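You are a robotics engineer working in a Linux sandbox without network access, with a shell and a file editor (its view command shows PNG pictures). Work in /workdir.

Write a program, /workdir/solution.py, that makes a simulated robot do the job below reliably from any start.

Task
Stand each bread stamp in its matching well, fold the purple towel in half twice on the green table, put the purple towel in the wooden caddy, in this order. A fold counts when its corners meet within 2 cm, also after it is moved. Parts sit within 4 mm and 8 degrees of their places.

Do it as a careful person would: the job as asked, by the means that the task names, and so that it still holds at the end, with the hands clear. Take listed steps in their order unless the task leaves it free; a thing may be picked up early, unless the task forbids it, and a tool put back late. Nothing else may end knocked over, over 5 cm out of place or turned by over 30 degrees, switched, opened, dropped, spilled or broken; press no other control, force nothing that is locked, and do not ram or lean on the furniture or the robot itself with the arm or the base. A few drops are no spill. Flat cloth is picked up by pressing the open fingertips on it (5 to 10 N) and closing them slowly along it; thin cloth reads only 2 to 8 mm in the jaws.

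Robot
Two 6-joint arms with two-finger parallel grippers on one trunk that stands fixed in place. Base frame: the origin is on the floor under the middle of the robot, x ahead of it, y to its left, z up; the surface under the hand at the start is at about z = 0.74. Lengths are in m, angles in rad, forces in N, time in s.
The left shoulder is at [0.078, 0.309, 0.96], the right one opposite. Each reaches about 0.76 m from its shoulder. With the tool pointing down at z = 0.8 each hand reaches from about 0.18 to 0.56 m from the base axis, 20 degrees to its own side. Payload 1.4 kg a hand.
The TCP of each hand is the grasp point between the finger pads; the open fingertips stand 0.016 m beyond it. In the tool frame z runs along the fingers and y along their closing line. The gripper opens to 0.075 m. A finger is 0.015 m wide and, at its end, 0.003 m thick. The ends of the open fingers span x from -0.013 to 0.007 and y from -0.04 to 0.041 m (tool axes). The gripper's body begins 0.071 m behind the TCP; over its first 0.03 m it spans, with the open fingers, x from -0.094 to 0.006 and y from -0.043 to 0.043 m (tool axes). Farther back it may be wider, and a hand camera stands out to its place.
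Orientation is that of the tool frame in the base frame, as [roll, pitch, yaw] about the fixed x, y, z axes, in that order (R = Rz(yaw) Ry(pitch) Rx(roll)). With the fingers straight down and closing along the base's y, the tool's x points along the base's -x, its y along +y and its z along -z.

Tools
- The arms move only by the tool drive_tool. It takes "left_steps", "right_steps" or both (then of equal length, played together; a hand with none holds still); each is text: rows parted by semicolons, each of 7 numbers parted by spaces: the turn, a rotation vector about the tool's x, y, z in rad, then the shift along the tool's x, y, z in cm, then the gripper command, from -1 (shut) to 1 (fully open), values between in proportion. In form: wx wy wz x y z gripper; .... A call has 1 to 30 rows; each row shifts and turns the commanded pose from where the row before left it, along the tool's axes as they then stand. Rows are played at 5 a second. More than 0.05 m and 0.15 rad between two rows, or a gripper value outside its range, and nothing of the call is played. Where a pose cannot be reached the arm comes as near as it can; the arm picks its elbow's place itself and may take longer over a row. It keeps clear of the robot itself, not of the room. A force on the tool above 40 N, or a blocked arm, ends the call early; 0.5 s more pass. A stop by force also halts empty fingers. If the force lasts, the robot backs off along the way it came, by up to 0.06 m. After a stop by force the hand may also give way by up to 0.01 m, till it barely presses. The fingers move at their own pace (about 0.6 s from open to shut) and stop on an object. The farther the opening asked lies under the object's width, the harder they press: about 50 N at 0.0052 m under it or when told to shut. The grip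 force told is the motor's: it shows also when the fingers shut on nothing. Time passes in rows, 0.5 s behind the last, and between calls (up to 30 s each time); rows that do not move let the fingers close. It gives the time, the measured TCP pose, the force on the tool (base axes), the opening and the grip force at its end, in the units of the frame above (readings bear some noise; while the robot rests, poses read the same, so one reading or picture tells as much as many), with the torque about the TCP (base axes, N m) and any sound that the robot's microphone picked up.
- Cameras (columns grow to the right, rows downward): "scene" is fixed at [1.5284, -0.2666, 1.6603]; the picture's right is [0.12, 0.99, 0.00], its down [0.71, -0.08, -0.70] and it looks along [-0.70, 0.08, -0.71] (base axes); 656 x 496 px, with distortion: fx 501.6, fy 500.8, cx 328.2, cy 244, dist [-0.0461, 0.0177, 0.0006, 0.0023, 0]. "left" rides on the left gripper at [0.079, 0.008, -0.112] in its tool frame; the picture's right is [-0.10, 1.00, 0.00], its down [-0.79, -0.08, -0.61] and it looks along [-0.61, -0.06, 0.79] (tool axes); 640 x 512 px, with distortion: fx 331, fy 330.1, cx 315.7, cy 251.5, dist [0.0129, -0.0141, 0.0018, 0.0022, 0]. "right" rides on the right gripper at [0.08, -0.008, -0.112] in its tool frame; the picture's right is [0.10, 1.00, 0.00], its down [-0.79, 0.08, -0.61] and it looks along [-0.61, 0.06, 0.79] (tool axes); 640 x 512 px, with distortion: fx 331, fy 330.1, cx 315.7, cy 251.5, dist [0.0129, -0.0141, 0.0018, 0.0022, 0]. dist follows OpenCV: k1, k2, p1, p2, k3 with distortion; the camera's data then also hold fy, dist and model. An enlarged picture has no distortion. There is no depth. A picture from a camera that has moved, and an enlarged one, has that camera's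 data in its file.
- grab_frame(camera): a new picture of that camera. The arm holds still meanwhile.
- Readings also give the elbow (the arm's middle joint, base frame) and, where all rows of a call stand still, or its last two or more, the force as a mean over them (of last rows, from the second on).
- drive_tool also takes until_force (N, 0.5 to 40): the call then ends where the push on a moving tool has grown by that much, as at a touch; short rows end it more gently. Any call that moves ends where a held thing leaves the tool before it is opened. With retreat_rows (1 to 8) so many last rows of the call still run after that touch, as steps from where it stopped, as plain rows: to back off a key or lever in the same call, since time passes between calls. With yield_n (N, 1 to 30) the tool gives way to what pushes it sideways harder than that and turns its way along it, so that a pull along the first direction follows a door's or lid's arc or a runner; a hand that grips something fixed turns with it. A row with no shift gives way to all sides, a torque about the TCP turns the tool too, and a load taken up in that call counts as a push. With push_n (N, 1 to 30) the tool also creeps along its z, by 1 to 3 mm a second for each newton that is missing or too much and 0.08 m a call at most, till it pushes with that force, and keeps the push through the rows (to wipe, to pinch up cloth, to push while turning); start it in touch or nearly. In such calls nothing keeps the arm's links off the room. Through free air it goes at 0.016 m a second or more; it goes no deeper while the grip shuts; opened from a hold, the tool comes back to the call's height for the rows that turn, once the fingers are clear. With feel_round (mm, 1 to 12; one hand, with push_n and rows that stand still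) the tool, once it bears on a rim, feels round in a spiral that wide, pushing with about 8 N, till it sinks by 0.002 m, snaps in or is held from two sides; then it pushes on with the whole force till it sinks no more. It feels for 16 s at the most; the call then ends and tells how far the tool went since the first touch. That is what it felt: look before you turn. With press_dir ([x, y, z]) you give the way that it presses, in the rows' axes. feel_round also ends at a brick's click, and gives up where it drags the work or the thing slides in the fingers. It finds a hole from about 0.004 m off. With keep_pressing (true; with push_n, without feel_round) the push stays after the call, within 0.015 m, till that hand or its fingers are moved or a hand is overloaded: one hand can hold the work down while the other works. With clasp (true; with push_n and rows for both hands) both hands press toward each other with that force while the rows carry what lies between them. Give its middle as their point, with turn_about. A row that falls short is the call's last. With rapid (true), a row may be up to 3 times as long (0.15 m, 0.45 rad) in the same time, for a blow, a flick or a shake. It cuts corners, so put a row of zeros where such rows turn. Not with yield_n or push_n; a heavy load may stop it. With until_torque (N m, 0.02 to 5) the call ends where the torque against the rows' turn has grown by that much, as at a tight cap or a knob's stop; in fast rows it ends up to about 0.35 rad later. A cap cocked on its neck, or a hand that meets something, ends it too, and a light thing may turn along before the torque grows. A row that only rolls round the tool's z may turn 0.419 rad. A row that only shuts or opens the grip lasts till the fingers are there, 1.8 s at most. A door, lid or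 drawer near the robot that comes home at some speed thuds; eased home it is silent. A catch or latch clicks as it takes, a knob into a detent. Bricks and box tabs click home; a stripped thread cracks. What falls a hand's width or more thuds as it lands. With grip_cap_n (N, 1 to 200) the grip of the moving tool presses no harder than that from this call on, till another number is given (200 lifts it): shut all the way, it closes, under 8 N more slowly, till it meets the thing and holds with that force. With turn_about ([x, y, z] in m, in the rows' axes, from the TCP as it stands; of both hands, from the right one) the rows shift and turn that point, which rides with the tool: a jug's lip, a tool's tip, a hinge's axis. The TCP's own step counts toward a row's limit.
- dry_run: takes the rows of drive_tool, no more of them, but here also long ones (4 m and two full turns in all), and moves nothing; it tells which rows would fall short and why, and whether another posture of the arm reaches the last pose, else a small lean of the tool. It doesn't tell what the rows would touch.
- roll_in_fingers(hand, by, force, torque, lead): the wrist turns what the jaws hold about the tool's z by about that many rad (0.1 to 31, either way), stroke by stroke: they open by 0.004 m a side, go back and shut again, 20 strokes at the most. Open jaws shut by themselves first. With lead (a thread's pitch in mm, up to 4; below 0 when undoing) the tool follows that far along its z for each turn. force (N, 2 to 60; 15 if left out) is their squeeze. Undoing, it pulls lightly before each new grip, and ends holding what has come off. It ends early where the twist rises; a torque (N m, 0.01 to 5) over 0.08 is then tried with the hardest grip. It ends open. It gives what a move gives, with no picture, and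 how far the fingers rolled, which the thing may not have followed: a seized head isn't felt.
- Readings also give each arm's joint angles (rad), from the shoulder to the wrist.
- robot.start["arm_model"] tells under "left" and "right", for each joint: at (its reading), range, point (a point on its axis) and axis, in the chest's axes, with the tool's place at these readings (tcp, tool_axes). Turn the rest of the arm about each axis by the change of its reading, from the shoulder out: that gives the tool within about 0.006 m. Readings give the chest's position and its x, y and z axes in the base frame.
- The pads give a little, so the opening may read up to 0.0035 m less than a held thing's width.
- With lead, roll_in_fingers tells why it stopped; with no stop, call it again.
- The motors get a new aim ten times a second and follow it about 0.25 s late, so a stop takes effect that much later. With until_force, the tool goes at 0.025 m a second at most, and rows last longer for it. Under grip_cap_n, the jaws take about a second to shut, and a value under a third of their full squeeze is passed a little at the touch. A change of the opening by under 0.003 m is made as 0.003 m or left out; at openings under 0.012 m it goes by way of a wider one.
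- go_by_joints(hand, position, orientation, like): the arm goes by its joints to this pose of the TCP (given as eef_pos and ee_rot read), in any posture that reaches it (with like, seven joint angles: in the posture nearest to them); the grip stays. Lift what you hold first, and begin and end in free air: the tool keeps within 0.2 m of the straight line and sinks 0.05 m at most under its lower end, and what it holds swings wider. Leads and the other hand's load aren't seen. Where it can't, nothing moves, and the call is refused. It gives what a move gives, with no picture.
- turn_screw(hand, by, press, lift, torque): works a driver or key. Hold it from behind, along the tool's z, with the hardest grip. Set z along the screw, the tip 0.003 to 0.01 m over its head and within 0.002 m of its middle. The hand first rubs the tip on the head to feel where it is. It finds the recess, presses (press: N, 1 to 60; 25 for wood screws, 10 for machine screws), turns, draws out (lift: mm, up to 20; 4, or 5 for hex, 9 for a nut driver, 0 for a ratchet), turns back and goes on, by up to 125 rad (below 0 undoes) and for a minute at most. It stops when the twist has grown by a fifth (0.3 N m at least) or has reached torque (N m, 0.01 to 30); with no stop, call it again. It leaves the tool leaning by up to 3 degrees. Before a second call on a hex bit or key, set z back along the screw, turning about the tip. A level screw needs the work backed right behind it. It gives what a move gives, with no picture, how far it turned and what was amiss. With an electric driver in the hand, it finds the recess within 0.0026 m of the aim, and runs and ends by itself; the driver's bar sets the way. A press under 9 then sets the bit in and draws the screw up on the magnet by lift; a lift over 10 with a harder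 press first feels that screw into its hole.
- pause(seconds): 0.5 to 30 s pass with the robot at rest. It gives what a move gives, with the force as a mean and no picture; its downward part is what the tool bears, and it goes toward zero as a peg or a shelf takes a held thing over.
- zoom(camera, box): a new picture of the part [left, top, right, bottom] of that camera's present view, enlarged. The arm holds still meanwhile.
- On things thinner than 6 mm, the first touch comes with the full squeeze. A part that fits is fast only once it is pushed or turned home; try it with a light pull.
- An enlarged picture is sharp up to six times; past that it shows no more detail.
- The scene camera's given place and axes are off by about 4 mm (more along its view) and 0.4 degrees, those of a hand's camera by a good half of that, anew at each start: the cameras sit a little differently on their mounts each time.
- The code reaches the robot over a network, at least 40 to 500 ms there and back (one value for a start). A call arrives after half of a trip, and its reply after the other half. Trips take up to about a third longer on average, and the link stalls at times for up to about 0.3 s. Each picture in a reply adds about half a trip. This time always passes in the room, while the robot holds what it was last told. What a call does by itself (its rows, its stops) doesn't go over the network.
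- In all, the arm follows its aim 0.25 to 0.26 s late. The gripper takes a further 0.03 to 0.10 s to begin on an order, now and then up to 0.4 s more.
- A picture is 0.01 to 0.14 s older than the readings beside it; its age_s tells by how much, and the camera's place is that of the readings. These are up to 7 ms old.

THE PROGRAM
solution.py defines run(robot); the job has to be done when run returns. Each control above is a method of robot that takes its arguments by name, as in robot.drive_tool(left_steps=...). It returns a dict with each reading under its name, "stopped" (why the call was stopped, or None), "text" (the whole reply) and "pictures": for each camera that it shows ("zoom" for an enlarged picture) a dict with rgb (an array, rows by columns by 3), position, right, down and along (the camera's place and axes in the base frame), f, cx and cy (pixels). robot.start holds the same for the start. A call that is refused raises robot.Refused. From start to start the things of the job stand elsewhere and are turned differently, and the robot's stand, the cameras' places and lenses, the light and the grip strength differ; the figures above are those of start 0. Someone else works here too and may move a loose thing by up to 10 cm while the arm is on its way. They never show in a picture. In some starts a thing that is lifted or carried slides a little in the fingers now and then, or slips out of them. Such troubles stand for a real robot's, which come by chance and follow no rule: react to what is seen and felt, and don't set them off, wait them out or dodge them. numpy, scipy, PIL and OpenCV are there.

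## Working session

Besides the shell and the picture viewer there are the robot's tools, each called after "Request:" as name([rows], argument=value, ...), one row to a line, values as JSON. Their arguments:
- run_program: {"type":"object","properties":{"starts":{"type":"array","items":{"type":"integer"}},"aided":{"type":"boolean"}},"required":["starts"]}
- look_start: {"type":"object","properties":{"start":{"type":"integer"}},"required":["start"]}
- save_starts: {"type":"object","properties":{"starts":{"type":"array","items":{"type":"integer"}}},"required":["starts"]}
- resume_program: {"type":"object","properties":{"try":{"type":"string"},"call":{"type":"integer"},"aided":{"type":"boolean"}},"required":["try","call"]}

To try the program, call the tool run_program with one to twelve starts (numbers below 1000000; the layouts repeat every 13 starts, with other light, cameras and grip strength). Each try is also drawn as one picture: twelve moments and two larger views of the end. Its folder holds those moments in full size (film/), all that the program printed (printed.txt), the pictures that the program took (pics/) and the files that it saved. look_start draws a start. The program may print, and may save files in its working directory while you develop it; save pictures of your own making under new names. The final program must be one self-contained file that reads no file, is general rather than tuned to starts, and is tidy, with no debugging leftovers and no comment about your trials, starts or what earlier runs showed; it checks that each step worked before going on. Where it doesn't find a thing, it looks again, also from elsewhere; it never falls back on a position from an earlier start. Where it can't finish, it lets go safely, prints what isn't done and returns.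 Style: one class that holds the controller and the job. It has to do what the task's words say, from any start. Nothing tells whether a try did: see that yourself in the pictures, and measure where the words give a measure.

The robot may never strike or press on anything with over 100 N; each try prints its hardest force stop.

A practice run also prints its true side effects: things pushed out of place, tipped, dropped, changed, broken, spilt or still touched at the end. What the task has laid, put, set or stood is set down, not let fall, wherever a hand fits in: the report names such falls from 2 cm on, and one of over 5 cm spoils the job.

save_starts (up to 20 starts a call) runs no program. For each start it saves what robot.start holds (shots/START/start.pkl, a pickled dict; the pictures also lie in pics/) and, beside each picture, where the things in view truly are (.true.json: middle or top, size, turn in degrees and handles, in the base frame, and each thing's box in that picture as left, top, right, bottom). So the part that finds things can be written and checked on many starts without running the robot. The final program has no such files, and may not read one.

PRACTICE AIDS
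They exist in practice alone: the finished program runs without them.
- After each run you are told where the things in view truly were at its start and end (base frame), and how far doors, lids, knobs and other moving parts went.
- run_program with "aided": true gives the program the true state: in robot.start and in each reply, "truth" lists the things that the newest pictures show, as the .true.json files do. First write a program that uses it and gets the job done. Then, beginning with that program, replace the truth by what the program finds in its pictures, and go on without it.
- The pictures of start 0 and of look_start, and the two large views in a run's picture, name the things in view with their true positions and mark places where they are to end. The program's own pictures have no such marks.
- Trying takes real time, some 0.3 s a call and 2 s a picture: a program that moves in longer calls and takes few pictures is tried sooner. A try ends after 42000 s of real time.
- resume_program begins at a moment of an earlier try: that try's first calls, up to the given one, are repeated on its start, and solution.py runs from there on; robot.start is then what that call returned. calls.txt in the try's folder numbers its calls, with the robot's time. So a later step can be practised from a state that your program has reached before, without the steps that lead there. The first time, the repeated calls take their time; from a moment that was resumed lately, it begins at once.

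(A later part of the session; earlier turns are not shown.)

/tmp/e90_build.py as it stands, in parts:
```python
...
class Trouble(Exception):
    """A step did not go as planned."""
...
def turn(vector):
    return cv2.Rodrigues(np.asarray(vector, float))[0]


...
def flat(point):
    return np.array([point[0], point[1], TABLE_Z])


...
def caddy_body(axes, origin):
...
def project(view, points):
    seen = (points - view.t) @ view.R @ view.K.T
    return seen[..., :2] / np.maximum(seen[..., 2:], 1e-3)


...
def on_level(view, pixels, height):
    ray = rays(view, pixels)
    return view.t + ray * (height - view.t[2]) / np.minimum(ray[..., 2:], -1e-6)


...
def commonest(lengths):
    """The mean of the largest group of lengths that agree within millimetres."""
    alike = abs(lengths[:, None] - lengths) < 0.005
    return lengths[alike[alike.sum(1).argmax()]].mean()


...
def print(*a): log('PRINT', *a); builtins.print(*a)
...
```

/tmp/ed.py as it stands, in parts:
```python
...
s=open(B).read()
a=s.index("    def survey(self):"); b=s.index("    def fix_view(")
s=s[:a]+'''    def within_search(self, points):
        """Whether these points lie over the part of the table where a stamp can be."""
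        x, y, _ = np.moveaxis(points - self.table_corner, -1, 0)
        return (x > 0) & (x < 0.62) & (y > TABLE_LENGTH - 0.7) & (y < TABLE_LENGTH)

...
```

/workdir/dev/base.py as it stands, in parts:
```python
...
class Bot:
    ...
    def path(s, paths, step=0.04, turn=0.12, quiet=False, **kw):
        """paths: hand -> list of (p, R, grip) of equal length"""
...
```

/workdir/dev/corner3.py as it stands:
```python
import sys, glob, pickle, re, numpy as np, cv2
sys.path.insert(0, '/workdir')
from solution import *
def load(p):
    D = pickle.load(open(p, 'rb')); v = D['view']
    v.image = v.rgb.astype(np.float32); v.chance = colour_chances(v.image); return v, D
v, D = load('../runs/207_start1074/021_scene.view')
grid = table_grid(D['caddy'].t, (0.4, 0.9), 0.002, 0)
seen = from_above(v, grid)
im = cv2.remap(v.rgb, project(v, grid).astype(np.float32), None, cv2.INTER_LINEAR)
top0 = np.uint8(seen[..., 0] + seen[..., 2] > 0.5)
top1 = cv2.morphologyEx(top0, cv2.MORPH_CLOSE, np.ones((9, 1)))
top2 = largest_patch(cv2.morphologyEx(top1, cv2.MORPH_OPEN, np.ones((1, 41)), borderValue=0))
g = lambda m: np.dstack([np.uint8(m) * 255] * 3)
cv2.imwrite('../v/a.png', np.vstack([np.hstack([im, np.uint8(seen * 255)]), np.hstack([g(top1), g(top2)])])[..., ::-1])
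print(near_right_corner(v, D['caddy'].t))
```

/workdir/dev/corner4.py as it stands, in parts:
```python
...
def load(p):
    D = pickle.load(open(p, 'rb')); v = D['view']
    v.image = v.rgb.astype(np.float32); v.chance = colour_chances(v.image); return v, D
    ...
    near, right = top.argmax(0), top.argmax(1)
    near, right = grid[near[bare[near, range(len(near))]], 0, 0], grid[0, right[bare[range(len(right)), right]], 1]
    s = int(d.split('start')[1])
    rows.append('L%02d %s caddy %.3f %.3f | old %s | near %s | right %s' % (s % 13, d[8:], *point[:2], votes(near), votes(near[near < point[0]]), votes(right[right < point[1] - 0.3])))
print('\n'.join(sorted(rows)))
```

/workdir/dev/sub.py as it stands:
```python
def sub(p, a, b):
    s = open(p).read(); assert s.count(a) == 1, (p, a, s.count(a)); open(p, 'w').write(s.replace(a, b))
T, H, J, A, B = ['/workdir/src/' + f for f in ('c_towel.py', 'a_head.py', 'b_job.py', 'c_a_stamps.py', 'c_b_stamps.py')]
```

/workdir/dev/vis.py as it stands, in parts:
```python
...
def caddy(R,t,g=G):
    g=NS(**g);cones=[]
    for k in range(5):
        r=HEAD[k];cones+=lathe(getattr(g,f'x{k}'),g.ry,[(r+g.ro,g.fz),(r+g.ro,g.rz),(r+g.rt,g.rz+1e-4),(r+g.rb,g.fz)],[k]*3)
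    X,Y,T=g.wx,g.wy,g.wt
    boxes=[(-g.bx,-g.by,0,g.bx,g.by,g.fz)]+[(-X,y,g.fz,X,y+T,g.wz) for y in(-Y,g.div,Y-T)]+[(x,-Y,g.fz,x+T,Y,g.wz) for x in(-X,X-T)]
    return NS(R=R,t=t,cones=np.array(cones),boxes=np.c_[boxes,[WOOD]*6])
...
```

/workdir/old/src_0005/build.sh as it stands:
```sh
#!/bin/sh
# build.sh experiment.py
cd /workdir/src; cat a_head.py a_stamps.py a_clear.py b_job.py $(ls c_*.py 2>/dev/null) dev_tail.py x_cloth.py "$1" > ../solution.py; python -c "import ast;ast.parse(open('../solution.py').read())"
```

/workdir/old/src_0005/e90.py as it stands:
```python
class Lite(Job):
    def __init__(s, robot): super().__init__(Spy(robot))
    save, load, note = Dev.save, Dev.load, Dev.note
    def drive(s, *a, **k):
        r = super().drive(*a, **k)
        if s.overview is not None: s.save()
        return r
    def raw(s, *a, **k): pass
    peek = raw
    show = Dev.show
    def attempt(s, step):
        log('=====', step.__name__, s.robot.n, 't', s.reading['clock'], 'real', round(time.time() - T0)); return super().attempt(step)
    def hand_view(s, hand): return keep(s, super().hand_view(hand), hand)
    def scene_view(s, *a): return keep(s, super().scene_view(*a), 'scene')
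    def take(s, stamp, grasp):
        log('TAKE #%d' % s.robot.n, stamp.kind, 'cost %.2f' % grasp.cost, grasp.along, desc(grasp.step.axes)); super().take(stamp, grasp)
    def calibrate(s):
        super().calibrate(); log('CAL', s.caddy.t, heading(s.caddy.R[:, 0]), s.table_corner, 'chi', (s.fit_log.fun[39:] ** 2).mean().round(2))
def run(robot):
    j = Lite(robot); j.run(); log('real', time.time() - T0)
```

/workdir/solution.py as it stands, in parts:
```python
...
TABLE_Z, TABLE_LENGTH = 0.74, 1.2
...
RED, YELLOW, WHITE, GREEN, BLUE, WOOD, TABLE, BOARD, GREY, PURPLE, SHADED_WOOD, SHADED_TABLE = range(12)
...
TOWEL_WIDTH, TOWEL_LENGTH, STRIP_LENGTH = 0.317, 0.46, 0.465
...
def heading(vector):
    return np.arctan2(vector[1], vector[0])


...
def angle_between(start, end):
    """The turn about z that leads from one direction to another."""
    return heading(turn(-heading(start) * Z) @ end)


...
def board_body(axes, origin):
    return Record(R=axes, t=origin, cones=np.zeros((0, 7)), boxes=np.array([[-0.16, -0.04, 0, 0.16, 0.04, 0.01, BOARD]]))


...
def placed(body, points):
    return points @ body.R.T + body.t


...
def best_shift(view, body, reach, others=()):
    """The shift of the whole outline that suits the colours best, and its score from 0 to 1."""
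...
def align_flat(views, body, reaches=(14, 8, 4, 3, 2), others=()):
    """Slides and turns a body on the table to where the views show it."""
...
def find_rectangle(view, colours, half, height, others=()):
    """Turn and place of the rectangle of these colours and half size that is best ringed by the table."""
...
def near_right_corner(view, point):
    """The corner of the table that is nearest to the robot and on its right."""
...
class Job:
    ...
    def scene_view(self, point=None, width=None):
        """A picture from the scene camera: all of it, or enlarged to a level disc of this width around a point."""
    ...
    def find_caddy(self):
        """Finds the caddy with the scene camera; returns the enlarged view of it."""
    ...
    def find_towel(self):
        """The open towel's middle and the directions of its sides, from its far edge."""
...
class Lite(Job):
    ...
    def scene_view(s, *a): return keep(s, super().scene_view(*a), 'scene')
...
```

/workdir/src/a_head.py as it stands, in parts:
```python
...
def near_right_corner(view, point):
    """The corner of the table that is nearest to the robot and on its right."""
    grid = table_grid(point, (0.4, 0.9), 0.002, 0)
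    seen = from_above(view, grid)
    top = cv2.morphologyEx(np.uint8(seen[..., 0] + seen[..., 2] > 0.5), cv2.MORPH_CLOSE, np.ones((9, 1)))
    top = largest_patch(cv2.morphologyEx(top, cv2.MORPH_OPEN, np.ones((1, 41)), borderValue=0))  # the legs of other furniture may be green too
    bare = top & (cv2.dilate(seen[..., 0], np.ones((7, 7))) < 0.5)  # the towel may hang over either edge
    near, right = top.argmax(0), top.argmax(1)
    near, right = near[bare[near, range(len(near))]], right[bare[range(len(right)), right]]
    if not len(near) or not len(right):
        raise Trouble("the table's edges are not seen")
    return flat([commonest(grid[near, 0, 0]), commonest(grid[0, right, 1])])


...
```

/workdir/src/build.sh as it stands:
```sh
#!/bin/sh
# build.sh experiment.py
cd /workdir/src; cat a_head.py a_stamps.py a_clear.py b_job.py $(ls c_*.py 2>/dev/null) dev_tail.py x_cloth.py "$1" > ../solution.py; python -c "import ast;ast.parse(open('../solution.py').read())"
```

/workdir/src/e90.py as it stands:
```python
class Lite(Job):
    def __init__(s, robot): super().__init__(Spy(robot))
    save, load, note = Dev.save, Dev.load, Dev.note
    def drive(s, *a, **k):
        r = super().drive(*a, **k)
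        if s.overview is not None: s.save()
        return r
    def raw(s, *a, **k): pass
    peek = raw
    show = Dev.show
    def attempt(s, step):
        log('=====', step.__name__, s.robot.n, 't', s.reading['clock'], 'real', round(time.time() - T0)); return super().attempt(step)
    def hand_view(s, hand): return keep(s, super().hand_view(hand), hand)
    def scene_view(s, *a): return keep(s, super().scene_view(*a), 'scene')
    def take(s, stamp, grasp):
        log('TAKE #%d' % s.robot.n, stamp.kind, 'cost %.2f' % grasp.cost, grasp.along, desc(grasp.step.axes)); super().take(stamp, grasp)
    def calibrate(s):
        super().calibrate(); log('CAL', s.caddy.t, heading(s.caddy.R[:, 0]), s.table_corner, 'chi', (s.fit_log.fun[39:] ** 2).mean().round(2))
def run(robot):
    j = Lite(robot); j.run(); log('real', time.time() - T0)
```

```bash
cd /workdir; python - <<'EOF'
exec(open('/workdir/dev/sub.py').read())
sub(H, '''    """The corner of the table that is nearest to the robot and on its right."""''', '''    """The corner of the table that is nearest to the robot and on its right, given a point on the table."""''')
sub(H, '''    near, right = near[bare[near, range(len(near))]], right[bare[range(len(right)), right]]
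    if not len(near) or not len(right):
        raise Trouble("the table's edges are not seen")
    return flat([commonest(grid[near, 0, 0]), commonest(grid[0, right, 1])])
''', '''    near, right = grid[near[bare[near, range(len(near))]], 0, 0], grid[0, right[bare[range(len(right)), right]], 1]
    near, right = near[near < point[0]], right[right < point[1]]
    if min(len(near), len(right)) < 30:
        raise Trouble("the table's edges are not seen")
    return flat([commonest(near), commonest(right)])
''')
EOF
sh src/build.sh e90.py; cd dev; python corner3.py; cd ..; for r in 1073 1077 1078; do echo == $r; grep -n 'TAKE\|left \|TEXT\|Looking\|held\|over' runs/207_start$r/log.txt | cut -c1-150 | head -42; done
```

```text
[ 0.268 -0.531  0.74 ]
== 1073
12:TAKE #25 4 cost 0.03 0.066 az 92 tilt 22
15:  note #32 held 0.5462 first 0.5462 count 71
17:  note #34 held 0.6457 first 0.6457 count 82
20:  note #39 over [-0.0005  0.0005  0.0029]
22:  note #41 left 0.9444 count 85 values [-0.0004 -0.001  -0.0003  0.0143 -0.0121  0.    ] well [ 0.0002 -0.0003 -0.0003]
23:TAKE #41 2 cost 0.01 0.066 az -31 tilt 18
26:  note #48 held 0.7583 first 0.7583 count 91
28:  note #50 held 0.7591 first 0.7591 count 104
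31:  note #55 over [ 0.0002 -0.0006 -0.0002]
33:  note #57 left 0.951 count 97 values [-0.0017  0.0003  0.0006 -0.0123 -0.0127 -0.0001] well [-0.001  -0.0003  0.0006]
34:TAKE #57 1 cost 0.03 0.066 az -45 tilt 21
37:  note #64 held 0.8403 first 0.8403 count 100
39:  note #66 held 0.7793 first 0.7793 count 113
42:  note #68 over [ 0.0002  0.0003 -0.0009]
44:  note #70 left 0.7568 count 84 values [-0.0008  0.0015  0.0029  0.0323  0.0275 -0.0013] well [-0.0021  0.0031  0.0029]
45:TAKE #70 0 cost 0.01 0.066 az 78 tilt 19
48:  note #77 held 0.5843 first 0.5843 count 97
50:  note #79 held 0.6818 first 0.6818 count 105
53:  note #81 over [-0.0001 -0.0001 -0.0008]
55:  note #83 left 0.9483 count 110 values [ 0.0008 -0.0006 -0.0004  0.0115  0.0029 -0.    ] well [ 0.0006 -0.0001 -0.0004]
56:TAKE #83 3 cost 3.20 0.066 az 58 tilt 49
60:  note #93 over [-0.0007  0.0021  0.0009]
61:  note #95 left 0.087 count 10 values [ 0.003   0.0017 -0.0018  0.0219  0.0184 -0.1208] well [-0.1248  0.258   0.0085]
62:PRINT Looking again: the small stamp did not stay as it was set.
70:TAKE #100 3 cost 1.21 0.066 az 122 tilt -25
73:  note #107 held 0.6554 first 0.6554 count 116
75:  note #109 held 0.3898 first 0.3898 count 15
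77:  note #111 over [ 0.0006  0.0005 -0.0002]
78:  note #113 left 0.6357 count 82 values [-0.0002  0.002  -0.      0.0017 -0.0044 -0.    ] well [-0.0711  0.1966 -0.0081]
79:TAKE #113 3 cost 0.01 0.066 az 67 tilt 19
82:  note #120 held 0.6029 first 0.6029 count 82
84:  note #122 held 0.6883 first 0.6883 count 53
87:  note #127 over [ 0.0003 -0.0002  0.0003]
89:  note #129 left 0.9 count 45 values [-0.0014 -0.0008  0.0006 -0.0019 -0.0212  0.    ] well [-0.0003 -0.0009  0.0006]
== 1077
12:TAKE #25 4 cost 0.11 0.066 az -28 tilt 27
15:  note #32 held 0.6556 first 0.6556 count 59
17:  note #34 held 0.6767 first 0.6767 count 90
20:  note #37 over [ 0.0007 -0.0001  0.0051]
22:  note #39 left 0.9239 count 85 values [-0.0001  0.0007 -0.0014 -0.0039 -0.0112 -0.0001] well [ 0.0004  0.0005 -0.0014]
23:TAKE #39 2 cost 0.01 0.066 az 66 tilt 19
26:  note #46 held 0.662 first 0.662 count 94
28:  note #48 held 0.7957 first 0.7957 count 74
31:  note #52 over [-0.0004 -0.0002  0.0005]
33:  note #54 left 0.9485 count 92 values [-0.0019 -0.001   0.0025  0.0053 -0.0124  0.0003] well [-0.0012 -0.0007  0.0025]
34:TAKE #54 1 cost 0.01 0.066 az 5 tilt 19
37:  note #61 held 0.7422 first 0.7422 count 95
39:  note #63 held 0.7672 first 0.7672 count 89
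42:  note #65 over [-0.0001 -0.0005 -0.0013]
44:  note #67 left 0.8 count 68 values [-0.0017 -0.0001  0.0007  0.0018 -0.     -0.002 ] well [-0.0017  0.      0.0007]
45:TAKE #67 0 cost 0.03 0.066 az -30 tilt 22
48:  note #74 held 0.6923 first 0.6923 count 108
50:  note #76 held 0.8382 first 0.8382 count 114
53:  note #80 over [-0.0002  0.0001 -0.0013]
55:  note #82 left 0.8482 count 95 values [-0.0001  0.0013  0.0005 -0.021  -0.0016  0.0001] well [-0.      0.0002  0.0005]
56:TAKE #82 3 cost 3.48 0.066 az 67 tilt 49
60:  TEXT 91 stopped in row 1 (left hand): the held thing left the tool; the commanded pose is now the measured one
61:PRINT Looking again: a hand was stopped: stopped in row 1 (left hand): the held thing left the tool; the commanded pose is now the measured one.
69:TAKE #96 3 cost 0.31 0.066 az 118 tilt 19
73:  note #105 over [-0.0008 -0.001   0.0017]
74:  note #107 left 0.9274 count 115 values [-0.0013  0.0006  0.0013  0.0013  0.0003 -0.0048] well [-0.1447  0.1922  0.0141]
75:TAKE #107 3 cost 0.59 0.066 az 118 tilt -32
78:  note #114 held 0.6667 first 0.6667 count 114
80:  note #116 held 0.334 first 0.2749 count 51
82:  note #118 over [0.0026 0.0007 0.0027]
83:  note #120 left 0.456 count 57 values [ 0.0011 -0.0044 -0.0018  0.0087  0.0022  0.0004] well [-0.1301  0.2601 -0.0071]
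84:TAKE #120 3 cost 0.01 0.066 az 89 tilt 19
87:  note #127 held 0.6015 first 0.6015 count 80
89:  note #129 held 0.6742 first 0.6742 count 60
92:  note #131 over [-0.0005  0.0004  0.0011]
94:  note #133 left 0.8085 count 38 values [-0.0019  0.      0.0009 -0.0039 -0.0254 -0.    ] well [-0.0006 -0.0002  0.0009]
== 1078
12:TAKE #25 4 cost 0.01 0.066 az 13 tilt 19
15:  note #32 held 0.6832 first 0.6832 count 69
17:  note #34 held 0.7037 first 0.7037 count 95
20:  note #39 over [ 0.0002 -0.0006 -0.0004]
22:  note #41 left 0.9659 count 85 values [-0.0005 -0.0005 -0.0005 -0.0018 -0.0093 -0.    ] well [-0.0001 -0.0006 -0.0005]
23:TAKE #41 1 cost 0.01 0.066 az 6 tilt 19
26:  note #48 held 0.754 first 0.754 count 95
28:  note #50 held 0.7973 first 0.7973 count 118
31:  note #53 over [-0.0001 -0.0004 -0.0013]
33:  note #55 left 0.8125 count 91 values [-0.0004  0.0007  0.0001 -0.0121 -0.0077 -0.0001] well [-0.0001  0.0001  0.0001]
34:TAKE #55 0 cost 0.01 0.066 az 55 tilt 19
37:  note #62 held 0.6731 first 0.6731 count 105
39:  note #64 held 0.5034 first 0.5034 count 73
42:  note #66 over [-0.0003 -0.0079  0.0162]
43:  note #68 held 0.5645 first 0.5645 count 70
46:  note #71 held 0.7121 first 0.7121 count 94
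49:  note #74 over [-0.0005  0.      0.0031]
51:  note #76 left 0.8636 count 76 values [-0.0004 -0.0005  0.0015  0.0108  0.0003 -0.    ] well [-0.0004  0.      0.0015]
52:TAKE #76 2 cost 1.43 0.066 az 82 tilt -29
55:  TEXT 83 stopped in row 2 (left hand): the held thing left the tool; the commanded pose is now the measured one
56:PRINT Looking again: a hand was stopped: stopped in row 2 (left hand): the held thing left the tool; the commanded pose is now the measured one.
64:TAKE #88 2 cost 2.69 0.066 az 85 tilt -29
67:  note #95 held 0.6963 first 0.6963 count 133
69:  note #97 held 0.4241 first 0.4241 count 81
72:  note #99 over [ 0.0004  0.0005 -0.0011]
74:  note #101 left 0.6462 count 84 values [ 0.0003  0.002  -0.0004 -0.0099 -0.0041  0.0007] well [ 0.0005  0.0015 -0.0004]
75:TAKE #101 3 cost 1.83 0.066 az 58 tilt 46
79:  note #110 over [ 0.0009 -0.0017 -0.0015]
80:  note #112 left 0.954 count 83 values [ 0.0022  0.0004  0.0027  0.018  -0.0125 -0.2429] well [-0.0575  0.1859  0.0118]
81:TAKE #112 3 cost 0.89 0.066 az 103 tilt -25
84:  note #119 held 0.7207 first 0.7207 count 129
86:  note #121 held 0.4326 first 0.4326 count 77
88:  note #123 over [-0.0002  0.0005 -0.0015]
89:  note #125 left 0.5909 count 65 values [ 0.0005  0.0015 -0.     -0.0109 -0.0191 -0.0004] well [-0.0693  0.204  -0.0096]
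90:TAKE #125 3 cost 0.01 0.066 az -29 tilt 19
93:  note #132 held 0.5887 first 0.5887 count 83
95:  note #134 held 0.6044 first 0.6044 count 55
98:  note #137 over [-0.0005 -0.     -0.0001]
100:  note #139 left 0.8033 count 49 values [-0.0019  0.0008  0.     -0.0044 -0.0193  0.    ] well [-0.0009  0.0006  0.0001]
```

```bash
cd /workdir; sed -n 56,70p runs/207_start1077/log.txt | cut -c1-170; sed -n 52,66p runs/207_start1078/log.txt | cut -c1-170; sed -n 84,93p runs/207_start1077/calls.txt | cut -c1-260; sed -n 78,85p runs/207_start1078/calls.txt | cut -c1-260; ls runs/207_start1077/*.view | sed 's/.*\///' | sed -n 28,42p | tr '\n' ' ';  ls runs/207_start1078/*.view | sed 's/.*\///' | sed -n 24,36p | tr '\n' ' '; grep -l 'left the tool' runs/*/log.txt | tr '\n' ' '
```

```text
TAKE #82 3 cost 3.48 0.066 az 67 tilt 49
  note #82 routes 1 lack -0.0052
  note #85 seen 0.9744 count 114 shift [-0.0006 -0.      0.0028] way [-0.0758  0.994  -0.0783] novel 1.2502000331878662
  note #89 routes 1 lack -0.006
  TEXT 91 stopped in row 1 (left hand): the held thing left the tool; the commanded pose is now the measured one
PRINT Looking again: a hand was stopped: stopped in row 1 (left hand): the held thing left the tool; the commanded pose is now the measured one.
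  note #94 caddy_share 0.8291 moved [ 0.     -0.0001  0.    ] shift [0 0] score 0.7544999718666077
  note #96 caddy 0.8314 count 424 values [ 0.0055 -0.0024  0.0001 -0.0006  0.001   0.0011]
  note #96 kind 0 score 0.5167 seated 0.4306 off [-0.0001 -0.0001  0.0007]
  note #96 kind 4 score 0.8283 seated 0.62 off [-0.0006 -0.0001 -0.001 ]
  note #96 kind 3 score 0.8016 seated 0.0 off [-0.0017  0.0011  0.0024]
  note #96 kind 2 score 0.2699 seated 0.6455 off [ 0.      0.0004 -0.0005]
  note #96 kind 1 score 0.5512 seated 0.3637 off [-0.0007 -0.0008 -0.    ]
TAKE #96 3 cost 0.31 0.066 az 118 tilt 19
  note #96 routes 1 lack -0.006
TAKE #76 2 cost 1.43 0.066 az 82 tilt -29
  note #76 routes 1 lack -0.006
  note #78 seen 0.9429 count 132 shift [-0.0029  0.0016  0.0019] way [ 0.1378  0.9818 -0.1304] novel 1.1916999816894531
  TEXT 83 stopped in row 2 (left hand): the held thing left the tool; the commanded pose is now the measured one
PRINT Looking again: a hand was stopped: stopped in row 2 (left hand): the held thing left the tool; the commanded pose is now the measured one.
  note #86 caddy_share 0.9634 moved [ 0.0001 -0.0001  0.    ] shift [0 0] score 0.8801000118255615
  note #88 caddy 0.8613 count 478 values [ 0.0027 -0.0007 -0.0023  0.0001  0.0007  0.0001]
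  note #88 kind 0 score 0.7138 seated 0.6897 off [-0.0006  0.0006 -0.0007]
  note #88 kind 4 score 0.9984 seated 0.9788 off [ 0.0005 -0.0009 -0.001 ]
  note #88 kind 3 score 1.8478 seated 0.0 off [-0.0054  0.0049 -0.0002]
  note #88 kind 2 score 1.1066 seated 0.0 off [-0.0006 -0.0006 -0.0003]
  note #88 kind 1 score 0.6617 seated 0.7312 off [ 0.0006  0.0003 -0.0011]
TAKE #88 2 cost 2.69 0.066 az 85 tilt -29
  note #88 routes 1 lack -0.006
  note #90 seen 0.9559 count 130 shift [-0.0033  0.0015  0.0018] way [ 0.0947  0.987  -0.1297] novel 1.1323000192642212
84 148.0 s drive_tool
85 148.1 s grab_frame
86 150.0 s drive_tool
87 150.8 s drive_tool
88 152.2 s drive_tool
89 153.3 s drive_tool
90 156.9 s drive_tool
91 157.4 s drive_tool
92 159.8 s drive_tool
93 163.2 s drive_tool
78 127.5 s grab_frame
79 129.1 s drive_tool
80 130.6 s drive_tool
81 131.3 s drive_tool
82 132.5 s drive_tool
83 133.7 s drive_tool
84 136.2 s drive_tool
85 139.2 s drive_tool
074_left.view 076_left.view 082_left.view 085_left.view 094_scene.view 096_left.view 098_left.view 107_left.view 109_left.view 114_left.view 116_left.view 120_left.view 122_left.view 127_left.view 129_left.view 062_left.view 064_left.view 068_left.view 071_left.view 076_left.view 078_left.view 086_scene.view 088_left.view 090_left.view 095_left.view 097_left.view 101_left.view 103_left.view runs/015_start4/log.txt runs/022_start4/log.txt runs/043_start4/log.txt runs/054_start9/log.txt runs/056_start9/log.txt runs/058_start9/log.txt runs/059_start9/log.txt runs/061_start9/log.txt runs/064_start0/log.txt runs/093_start3/log.txt runs/093_start6/log.txt runs/132_start1/log.txt runs/156_start1003/log.txt runs/157_start1013/log.txt runs/168_start1013/log.txt runs/182_start1016/log.txt runs/186_start1036/log.txt runs/186_start1038/log.txt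 runs/189_start1046/log.txt runs/189_start1066/log.txt runs/193_start1047/log.txt runs/193_start1049/log.txt runs/198_start1055/log.txt runs/206_start1072/log.txt runs/207_start1077/log.txt runs/207_start1078/log.txt 
```

Request:
save_starts(starts=[200,201,202,203,204,205,206,207,208,209,210,211,212,213,214,215,216,217,218,219])

```text
shots/200: start.pkl, pics/000_scene.true.json, pics/000_right.true.json, pics/000_left.true.json
shots/201: start.pkl, pics/000_scene.true.json, pics/000_right.true.json, pics/000_left.true.json
shots/202: start.pkl, pics/000_scene.true.json, pics/000_right.true.json, pics/000_left.true.json
shots/203: start.pkl, pics/000_scene.true.json, pics/000_right.true.json, pics/000_left.true.json
shots/204: start.pkl, pics/000_scene.true.json, pics/000_right.true.json, pics/000_left.true.json
shots/205: start.pkl, pics/000_scene.true.json, pics/000_right.true.json, pics/000_left.true.json
shots/206: start.pkl, pics/000_scene.true.json, pics/000_right.true.json, pics/000_left.true.json
shots/207: start.pkl, pics/000_scene.true.json, pics/000_right.true.json, pics/000_left.true.json
shots/208: start.pkl, pics/000_scene.true.json, pics/000_right.true.json, pics/000_left.true.json
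shots/209: start.pkl, pics/000_scene.true.json, pics/000_right.true.json, pics/000_left.true.json
shots/210: start.pkl, pics/000_scene.true.json, pics/000_right.true.json, pics/000_left.true.json
shots/211: start.pkl, pics/000_scene.true.json, pics/000_right.true.json, pics/000_left.true.json
shots/212: start.pkl, pics/000_scene.true.json, pics/000_right.true.json, pics/000_left.true.json
shots/213: start.pkl, pics/000_scene.true.json, pics/000_right.true.json, pics/000_left.true.json
shots/214: start.pkl, pics/000_scene.true.json, pics/000_right.true.json, pics/000_left.true.json
shots/215: start.pkl, pics/000_scene.true.json, pics/000_right.true.json, pics/000_left.true.json
shots/216: start.pkl, pics/000_scene.true.json, pics/000_right.true.json, pics/000_left.true.json
shots/217: start.pkl, pics/000_scene.true.json, pics/000_right.true.json, pics/000_left.true.json
shots/218: start.pkl, pics/000_scene.true.json, pics/000_right.true.json, pics/000_left.true.json
shots/219: start.pkl, pics/000_scene.true.json, pics/000_right.true.json, pics/000_left.true.json
```

Request:
save_starts(starts=[220,221,222,223,224,225,226,227,228,229,230,231,232,233,234,235,236,237,238,239])

```text
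shots/220: start.pkl, pics/000_scene.true.json, pics/000_right.true.json, pics/000_left.true.json
shots/221: start.pkl, pics/000_scene.true.json, pics/000_right.true.json, pics/000_left.true.json
shots/222: start.pkl, pics/000_scene.true.json, pics/000_right.true.json, pics/000_left.true.json
shots/223: start.pkl, pics/000_scene.true.json, pics/000_right.true.json, pics/000_left.true.json
shots/224: start.pkl, pics/000_scene.true.json, pics/000_right.true.json, pics/000_left.true.json
shots/225: start.pkl, pics/000_scene.true.json, pics/000_right.true.json, pics/000_left.true.json
shots/226: start.pkl, pics/000_scene.true.json, pics/000_right.true.json, pics/000_left.true.json
shots/227: start.pkl, pics/000_scene.true.json, pics/000_right.true.json, pics/000_left.true.json
shots/228: start.pkl, pics/000_scene.true.json, pics/000_right.true.json, pics/000_left.true.json
shots/229: start.pkl, pics/000_scene.true.json, pics/000_right.true.json, pics/000_left.true.json
shots/230: start.pkl, pics/000_scene.true.json, pics/000_right.true.json, pics/000_left.true.json
shots/231: start.pkl, pics/000_scene.true.json, pics/000_right.true.json, pics/000_left.true.json
shots/232: start.pkl, pics/000_scene.true.json, pics/000_right.true.json, pics/000_left.true.json
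shots/233: start.pkl, pics/000_scene.true.json, pics/000_right.true.json, pics/000_left.true.json
shots/234: start.pkl, pics/000_scene.true.json, pics/000_right.true.json, pics/000_left.true.json
shots/235: start.pkl, pics/000_scene.true.json, pics/000_right.true.json, pics/000_left.true.json
shots/236: start.pkl, pics/000_scene.true.json, pics/000_right.true.json, pics/000_left.true.json
shots/237: start.pkl, pics/000_scene.true.json, pics/000_right.true.json, pics/000_left.true.json
shots/238: start.pkl, pics/000_scene.true.json, pics/000_right.true.json, pics/000_left.true.json
shots/239: start.pkl, pics/000_scene.true.json, pics/000_right.true.json, pics/000_left.true.json
```

```bash
cd /workdir; ls shots | wc -l; ls shots/200 shots/200/pics; python -c "
import json,glob
t=json.load(open(glob.glob('shots/200/pics/*scene.true.json')[0])); print(json.dumps(t)[:2500])"; nproc
```

```text
80
shots/200:
pics
start.pkl

shots/200/pics:
000_left.json
000_left.png
000_left.true.json
000_right.json
000_right.png
000_right.true.json
000_scene.json
000_scene.png
000_scene.true.json
{"time_s": 0.0, "things": [{"name": "wooden caddy", "centre": [0.52, 0.24, 0.755], "size": [0.28, 0.29, 0.03], "yaw": 90.0, "tilt": 0, "foot_top_z": [0.74, 0.77], "box": [368, 176, 478, 261]}, {"name": "smallest bread stamp", "centre": [0.541, 0.426, 0.796], "size": [0.028, 0.028, 0.092], "yaw": -157.0, "tilt": 0, "foot_top_z": [0.75, 0.842], "box": [481, 199, 499, 227]}, {"name": "small bread stamp", "centre": [0.774, 0.491, 0.755], "size": [0.034, 0.034, 0.092], "yaw": -108.0, "tilt": 94, "foot_top_z": [0.732, 0.778], "box": [518, 274, 538, 311]}, {"name": "medium bread stamp", "centre": [0.382, 0.438, 0.796], "size": [0.04, 0.04, 0.092], "yaw": 47.0, "tilt": 0, "foot_top_z": [0.75, 0.842], "box":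 [474, 159, 492, 188]}, {"name": "large bread stamp", "centre": [0.475, 0.438, 0.796], "size": [0.047, 0.047, 0.092], "yaw": -77.0, "tilt": 0, "foot_top_z": [0.75, 0.842], "box": [479, 182, 498, 212]}, {"name": "largest bread stamp", "centre": [0.6, 0.453, 0.796], "size": [0.054, 0.054, 0.092], "yaw": 92.0, "tilt": 0, "foot_top_z": [0.75, 0.842], "box": [490, 216, 514, 247]}, {"name": "purple towel", "centre": [0.512, -0.275, 0.74], "corners": [[0.361, -0.037, 0.742], [0.351, -0.497, 0.734], [0.667, -0.501, 0.73], [0.678, -0.043, 0.741]], "top_z": 0.744, "own_corners": [[0.678, -0.043, 0.741], [0.361, -0.037, 0.742], [0.351, -0.497, 0.734], [0.667, -0.501, 0.73]], "lies_open": 1.0, "box": [149, 175, 322, 264]}, {"name": "green table", "top": [0.72, 0.12, 0.74], "size": [1.18, 0.78], "yaw": 90.0}, {"name": "wooden caddy", "top": [0.52, 0.204, 0.748], "size": [0.192, 0.276], "yaw": 90.0}, {"name": "stamp board", "centre": [0.536, 0.451, 0.745], "size": [0.08, 0.32, 0.01], "yaw": 92.0, "tilt": 0, "foot_top_z": [0.74, 0.75], "box": [469, 182, 523, 272]}]}
2
```

```bash
cd /workdir/dev; cat > stress.py <<'EOF'
import sys, glob, pickle, json, numpy as np, cv2
sys.path.insert(0, '/workdir')
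from solution import *
class Fake:
    Refused = KeyError
    def __init__(s, start): s.start = start
    def grab_frame(s, camera): return s.start
    def zoom(s, camera, box):
        p = dict(s.start['pictures']['scene']); v = np.array([[p['f'], 0, p['cx']], [0, p.get('fy', p['f']), p['cy']], [0, 0, 1]])
        rgb = cv2.undistort(p['rgb'], v, np.array(p['dist'], float)); k = 656 / (box[2] - box[0])
        M = np.array([[k, 0, -k * box[0]], [0, k, -k * box[1]]])
        p.update(rgb=cv2.warpAffine(rgb, M, (656, 496), flags=cv2.INTER_CUBIC), f=p['f'] * k, fy=p.get('fy', p['f']) * k, cx=k * (p['cx'] - box[0]), cy=k * (p['cy'] - box[1]), dist=None)
        return {'pictures': {'zoom': p}}
for n in sys.argv[1:]:
    start = pickle.load(open('../shots/%s/start.pkl' % n, 'rb'))
    things = json.load(open('../shots/%s/pics/000_scene.true.json' % n))['things']
    get = lambda name, key: next(np.array(t[key]) for t in things if t['name'] == name and key in t)
    j, out = Job(Fake(start)), '%s L%02d' % (n, int(n) % 13)
    try:
        view = j.find_caddy(); off = flat(get('wooden caddy', 'centre')) - j.caddy.t
        out += ' caddy %s %.2f %.1f' % ((1000 * off[:2]).round(), best_shift(view, j.caddy, 0)[1], np.degrees(heading(j.caddy.R[:, 0])) + 90 - get('wooden caddy', 'yaw'))
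        j.table_corner = near_right_corner(j.scene_view(), j.caddy.t)
        out += ' corner %s' % (1000 * (j.table_corner + off - get('green table', 'top') + [0.4, 0.6, 0])[:2]).round()
        view = j.scene_view(placed(j.caddy, np.array([0.04, 0.17, 0.03])), 0.78)
        b = board_body(*find_rectangle(view, (BOARD, WHITE, WOOD), (0.16, 0.04), TABLE_Z + 0.01, [j.caddy])); align_flat([view], b, others=[j.caddy])
        out += ' board %s %.1f' % ((1000 * (b.t + off - get('stamp board', 'centre'))[:2]).round(), (np.degrees(heading(b.R[:, 0])) + 180 - get('stamp board', 'yaw')) % 180 - 90)
        j.look_at = lambda *a, **k: (_ for _ in ()).throw(Trouble('hand look'))
        t = j.find_towel(); C = get('purple towel', 'own_corners'); fl = C[(C @ (X + Y)).argmax()]
        out += ' towel %s whole %d' % ((1000 * (t.middle + off + TOWEL_WIDTH / 2 * t.across + TOWEL_LENGTH / 2 * t.along - fl)[:2]).round(), t.whole)
        nl = C[(C @ (Y - X)).argmax()]; out += ' ang %.1f' % np.degrees(angle_between(t.across, fl - nl))
    except Trouble as e: out += ' TROUBLE %s' % e
    print(out, flush=True)
EOF
(python stress.py $(seq 200 219) > /tmp/s1.txt 2>&1 & python stress.py $(seq 220 239) > /tmp/s2.txt 2>&1; wait); cat /tmp/s1.txt /tmp/s2.txt
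```

```text
Traceback (most recent call last):
  File "/workdir/dev/stress.py", line 32, in <module>
    print(out, flush=True)
    ~~~~~^^^^^^^^^^^^^^^^^
TypeError: print() got an unexpected keyword argument 'flush'
Traceback (most recent call last):
  File "/workdir/dev/stress.py", line 32, in <module>
    print(out, flush=True)
    ~~~~~^^^^^^^^^^^^^^^^^
TypeError: print() got an unexpected keyword argument 'flush'
```

```bash
cd /workdir/dev; sed -i 's/print(out, flush=True)/sys.stdout.write(out + "\\n"); sys.stdout.flush()/' stress.py; (python stress.py $(seq 200 219) > /tmp/s1.txt 2>&1 & python stress.py $(seq 220 239) > /tmp/s2.txt 2>&1; wait); cat /tmp/s1.txt /tmp/s2.txt
```

```text
200 L05 caddy [  3. -20.] 0.66 -0.1 corner [2. 2.] board [-2.  2.] -0.4 towel [ 1. -2.] whole 0 ang -0.9
201 L06 caddy [5. 4.] 0.68 0.1 corner [ 1. -1.] board [-4. -1.] 0.8 towel [-1.  1.] whole 0 ang -0.9
202 L07 caddy [-8.  3.] 0.62 0.4 corner [3. 2.] board [-1.  1.] 0.3 towel [ 4. -9.] whole 1 ang 0.1
203 L08 caddy [2. 3.] 0.59 -0.2 corner [4. 4.] board [ 0. -1.] -0.7 towel [-1. -2.] whole 0 ang -1.4
204 L09 TROUBLE the caddy was not found
205 L10 caddy [-1. -6.] 0.68 -0.1 corner [3. 3.] board [ 0. -1.] -0.5 towel [ 3. -6.] whole 1 ang 1.1
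206 L11 caddy [5. 9.] 0.59 0.5 corner [-2.  2.] board [-2.  2.] 0.4 towel [5. 3.] whole 1 ang -0.6
207 L12 caddy [19. -5.] 0.64 -0.3 corner [-4. -5.] board [-1.  4.] -0.5 towel [ 1. -2.] whole 1 ang 0.2
208 L00 caddy [ 15. -13.] 0.49 0.0 corner [-6. -7.] board [-5.  5.] -0.8 towel [ 3. -5.] whole 0 ang -1.1
209 L01 caddy [-13.  -9.] 0.69 0.0 corner [ 3. -1.] board [-2.  1.] 0.0 towel [ 1. -3.] whole 1 ang 0.3
210 L02 caddy [-4.  5.] 0.48 0.4 corner [ 0. -1.] board [-7. -1.] 1.0 towel [-1.  0.] whole 0 ang 0.6
211 L03 caddy [ 28. -13.] 0.46 -0.1 corner [-13. -11.] board [0. 5.] -1.4 towel [ 3. -8.] whole 0 ang -0.7
212 L04 caddy [-3. -1.] 0.55 0.1 corner [0. 7.] board [-1.  3.] 0.4 towel [3. 0.] whole 0 ang -1.9
213 L05 caddy [-16.   5.] 0.57 -0.3 corner [4. 7.] board [-0. -5.] 0.1 towel [-2.  0.] whole 1 ang -1.5
214 L06 caddy [ 0. -4.] 0.67 -0.1 corner [-1.  2.] board [-1.  0.] 0.0 towel [1. 1.] whole 0 ang 0.0
215 L07 caddy [10.  3.] 0.61 0.8 corner [-3.  6.] board [-2.  1.] 0.5 towel [ 9. -6.] whole 1 ang -0.3
216 L08 caddy [4. 4.] 0.69 0.1 corner [ 2. -3.] board [1. 3.] -1.3 towel [1. 4.] whole 1 ang 0.0
217 L09 caddy [-13.  13.] 0.67 0.1 corner [ 6. 10.] board [-5. -2.] 0.3 towel [-1.  5.] whole 0 ang 0.2
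218 L10 caddy [10. -2.] 0.53 0.5 corner [11.  1.] board [-3.  3.] -0.0 towel [ 0. -5.] whole 1 ang -0.5
219 L11 caddy [-17.  14.] 0.65 -0.1 corner [-2.  1.] board [1. 0.] -0.9 towel [-3.  3.] whole 1 ang 0.1
220 L12 caddy [-12.  -0.] 0.57 0.1 corner [10.  4.] board [1. 2.] -0.0 towel [ 4. -2.] whole 0 ang 0.9
221 L00 caddy [7. 7.] 0.52 0.1 corner [0. 3.] board [-2. -1.] 0.1 towel [ 0. 10.] whole 1 ang -1.0
222 L01 caddy [-6. 13.] 0.70 0.1 corner [2. 4.] board [-1. -2.] 0.2 towel [1. 1.] whole 1 ang 0.5
223 L02 caddy [12.  3.] 0.66 0.1 corner [-3. -1.] board [-4.  2.] 1.4 towel [ 1. -2.] whole 0 ang 0.7
224 L03 caddy [-3.  7.] 0.61 0.6 corner [0. 8.] board [-5.  2.] -0.8 towel [5. 1.] whole 0 ang -1.5
225 L04 caddy [ 3. -3.] 0.62 -0.6 corner [-2. -5.] board [3. 3.] -0.6 towel [-3. -6.] whole 1 ang 0.8
226 L05 caddy [1. 3.] 0.60 0.2 corner [4. 2.] board [-3. -0.] 0.2 towel [3. 5.] whole 1 ang -0.1
227 L06 caddy [6. 7.] 0.58 0.3 corner [-1.  4.] board [-7. -1.] 0.2 towel [0. 2.] whole 0 ang -1.9
228 L07 caddy [4. 3.] 0.59 0.1 corner [0. 2.] board [ 2. -2.] 0.8 towel [ 4. -7.] whole 1 ang 0.9
229 L08 caddy [ -3. -12.] 0.68 0.0 corner [1. 7.] board [ 0. -0.] 0.1 towel [1. 2.] whole 0 ang 0.6
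230 L09 caddy [-10.   5.] 0.70 0.1 corner [3. 0.] board [-1. -2.] 0.3 towel [-1.  2.] whole 0 ang 0.3
231 L10 caddy [10. -8.] 0.54 -0.3 corner [ 2. -2.] board [-1.  1.] -0.5 towel [ 3. -6.] whole 1 ang 0.8
232 L11 caddy [-5.  5.] 0.64 0.4 corner [-0.  4.] board [-8.  2.] -0.3 towel [2. 2.] whole 0 ang -1.2
233 L12 caddy [-17.  -5.] 0.63 0.4 corner [5. 8.] board [0. 1.] 0.3 towel [5. 1.] whole 0 ang 0.4
234 L00 caddy [9. 2.] 0.67 -0.4 corner [  1. -11.] board [2. 1.] -0.1 towel [-2. -3.] whole 0 ang -0.6
235 L01 caddy [ 6. -7.] 0.67 0.0 corner [-4.  1.] board [-2.  4.] 0.0 towel [ 4. -3.] whole 1 ang 0.2
236 L02 caddy [17.  6.] 0.56 0.3 corner [-3. -5.] board [-1.  7.] 0.5 towel [ 3. -4.] whole 0 ang -0.8
237 L03 caddy [-2.  1.] 0.62 0.2 corner [-1. -4.] board [-2.  5.] 0.1 towel [ 0. -2.] whole 0 ang 0.4
238 L04 caddy [16. 11.] 0.63 -0.2 corner [-8. -2.] board [-4.  4.] -0.4 towel [-1. -7.] whole 1 ang -0.5
239 L05 caddy [-8. -6.] 0.44 -0.2 corner [2. 2.] board [-8. -2.] -0.3 towel [-1.  3.] whole 1 ang 0.7
```

```bash
cd /workdir; python - <<'EOF'
import cv2, numpy as np
t=[]
for n in (204,208,210,211,239,222):
    im=cv2.imread('shots/%d/pics/000_scene.png'%n); im=cv2.resize(im[100:360,280:620],None,fx=1.8,fy=1.8); cv2.putText(im,str(n),(4,16),0,0.6,(0,255,255)); t.append(im)
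cv2.imwrite('v/a.png',np.vstack([np.hstack(t[:3]),np.hstack(t[3:])]))
EOF
grep -h -m1 'caddy_share' runs/1[89]*/log.txt runs/20*/log.txt | sed 's/.*caddy_share \([0-9.]*\).*score \(....\).*/\2 \1/' | sort | head -8
```

```text
0.56 0.517
0.64 0.6111
0.67 0.5943
0.69 0.8996
0.71 0.4923
0.71 0.7141
0.73 0.581
0.73 0.8453
```

View /workdir/v/a.png

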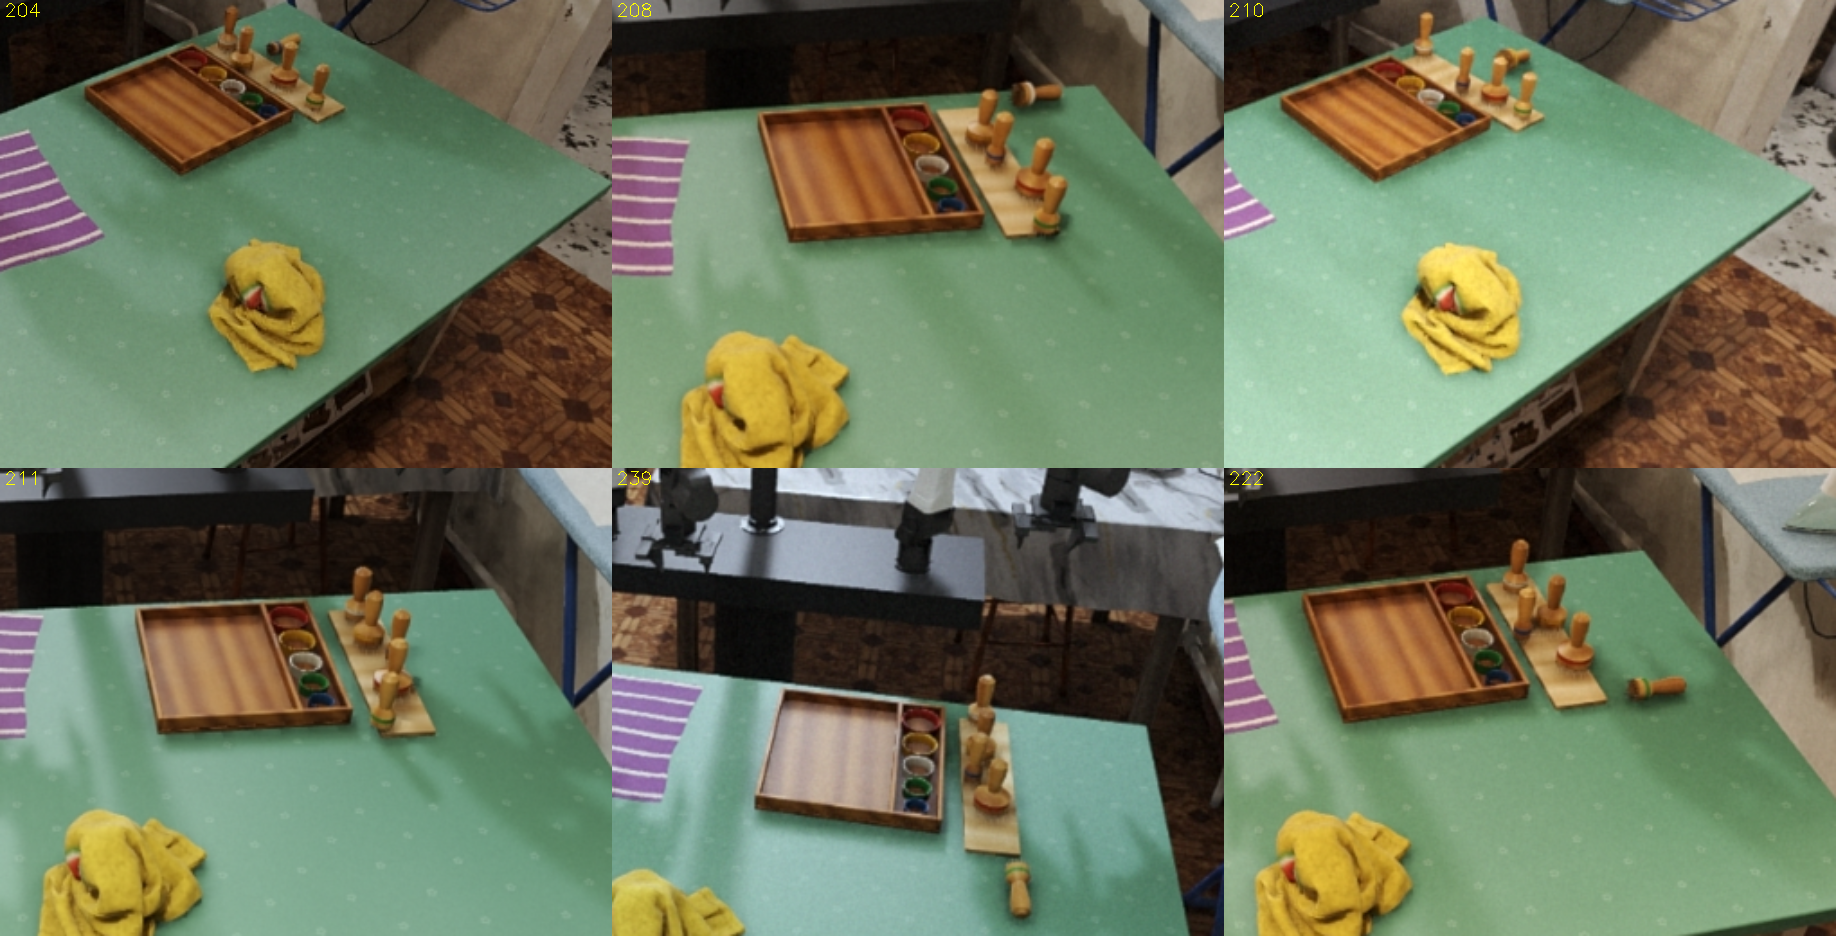

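```bash
cd /workdir/dev; sed -n '1,/^for n in/p' stress.py | sed '$d' > stress2.py; cat >> stress2.py <<'EOF'
for n in sys.argv[1:]:
    start = pickle.load(open('../shots/%s/start.pkl' % n, 'rb'))
    things = json.load(open('../shots/%s/pics/000_scene.true.json' % n))['things']
    get = lambda name, key: next(np.array(t[key]) for t in things if t['name'] == name and key in t)
    j = Job(Fake(start))
    axes, origin = find_rectangle(j.scene_view(), (WOOD, WHITE), (0.145, 0.14), TABLE_Z + 0.015)
    view, fits = j.scene_view(origin, 0.62), []
    for quarter in range(4):
        caddy = caddy_body(axes @ turn(quarter * np.pi / 2 * Z), origin)
        caddy.t = on_level(view, project(view, origin) + best_shift(view, caddy, 24)[0], TABLE_Z)
        f = align_flat([view], caddy, (14, 8, 4))
        fits.append((round(float(best_shift(view, caddy, 0)[1]), 2), round(float(f.share), 2), round(np.degrees(heading(caddy.R[:, 0])))))
    sys.stdout.write('%s rect %s %.0f %s\n' % (n, (1000 * (origin - get('wooden caddy', 'centre'))[:2]).round(), np.degrees(heading(axes[:, 0])), sorted(fits, reverse=True)[:3]))
EOF
(python stress2.py $(seq 200 219) $(seq 0 19) > /tmp/s1.txt 2>&1 & python stress2.py $(seq 220 239) $(seq 100 119) > /tmp/s2.txt 2>&1; wait); cat /tmp/s1.txt /tmp/s2.txt | sed 's/\(.*\) \[(\(.*\)/\2 \1/' | sort | awk 'NR<=22 || NR%8==0'
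```

```text
0.41, 0.29, 1), (0.25, 0.24, 90), (0.24, 0.24, -90)] 204 rect [-0. 10.] -2
0.43, 0.36, 0), (0.3, 0.23, -90), (0.3, 0.21, 90)] 16 rect [10.  0.] -90
0.44, 0.39, 0), (0.22, 0.18, 180), (0.22, 0.18, 90)] 111 rect [9. 1.] -2
0.46, 0.44, 0), (0.34, 0.36, 180), (0.27, 0.28, 90)] 5 rect [30.  0.] -90
0.47, 0.47, 0), (0.36, 0.36, 180), (0.3, 0.31, 90)] 239 rect [30.  0.] -90
0.48, 0.38, 0), (0.29, 0.29, 180), (0.26, 0.24, 90)] 211 rect [-0. 10.] -90
0.5, 0.49, 0), (0.34, 0.37, -179), (0.31, 0.28, 90)] 103 rect [ 30. -10.] -90
0.51, 0.43, -1), (0.28, 0.27, 179), (0.26, 0.25, 89)] 7 rect [ 9. -9.] -2
0.52, 0.33, 0), (0.34, 0.23, 180), (0.25, 0.25, -90)] 19 rect [20.  0.] 2
0.52, 0.37, -1), (0.29, 0.31, 179), (0.25, 0.25, 89)] 208 rect [-6.  3.] -2
0.54, 0.45, -1), (0.29, 0.27, 179), (0.23, 0.21, -91)] 221 rect [ -6. -17.] 2
0.55, 0.36, 1), (0.36, 0.28, -180), (0.26, 0.26, -89)] 218 rect [10.  0.] -90
0.56, 0.34, 0), (0.28, 0.23, 180), (0.23, 0.21, 90)] 6 rect [-30.   0.] -2
0.56, 0.39, -1), (0.32, 0.27, 90), (0.31, 0.27, 180)] 9 rect [ 30. -10.] -2
0.56, 0.46, 0), (0.32, 0.25, -180), (0.26, 0.25, 90)] 210 rect [ 10. -20.] -2
0.56, 0.47, 0), (0.3, 0.3, 180), (0.24, 0.23, -90)] 17 rect [ -0. -10.] -2
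0.56, 0.53, -1), (0.38, 0.42, 179), (0.25, 0.29, 89)] 13 rect [14. -7.] -90
0.57, 0.36, 0), (0.34, 0.19, -180), (0.23, 0.2, -90)] 3 rect [ -0. -30.] -2
0.57, 0.42, 0), (0.3, 0.26, -180), (0.28, 0.25, 90)] 212 rect [20.  0.] -2
0.57, 0.45, 0), (0.32, 0.28, 180), (0.23, 0.2, -90)] 12 rect [ -0. -10.] -2
0.57, 0.47, 0), (0.31, 0.31, -180), (0.24, 0.25, 91)] 220 rect [ 20. -10.] -90
0.57, 0.51, 0), (0.31, 0.28, -180), (0.28, 0.25, 90)] 4 rect [10.  0.] -2
0.57, 0.52, 0), (0.35, 0.36, 180), (0.18, 0.22, -90)] 203 rect [ -0. -10.] -2
0.6, 0.57, 0), (0.31, 0.3, 180), (0.3, 0.3, 90)] 105 rect [ 20. -10.] -90
0.62, 0.48, 0), (0.35, 0.29, -180), (0.25, 0.24, -90)] 109 rect [-10.   0.] 2
0.64, 0.36, 1), (0.32, 0.2, -180), (0.31, 0.31, 90)] 217 rect [ 10. -20.] 2
0.65, 0.52, 0), (0.42, 0.36, 180), (0.25, 0.24, 90)] 10 rect [10. 10.] -90
0.68, 0.34, 0), (0.37, 0.2, 180), (0.24, 0.25, -90)] 219 rect [ 10. -20.] -2
0.69, 0.6, 0), (0.4, 0.36, -180), (0.25, 0.24, -90)] 216 rect [ 10. -10.] -90
0.72, 0.63, 0), (0.42, 0.41, -180), (0.26, 0.23, 90)] 8 rect [-0. 10.] -2
```

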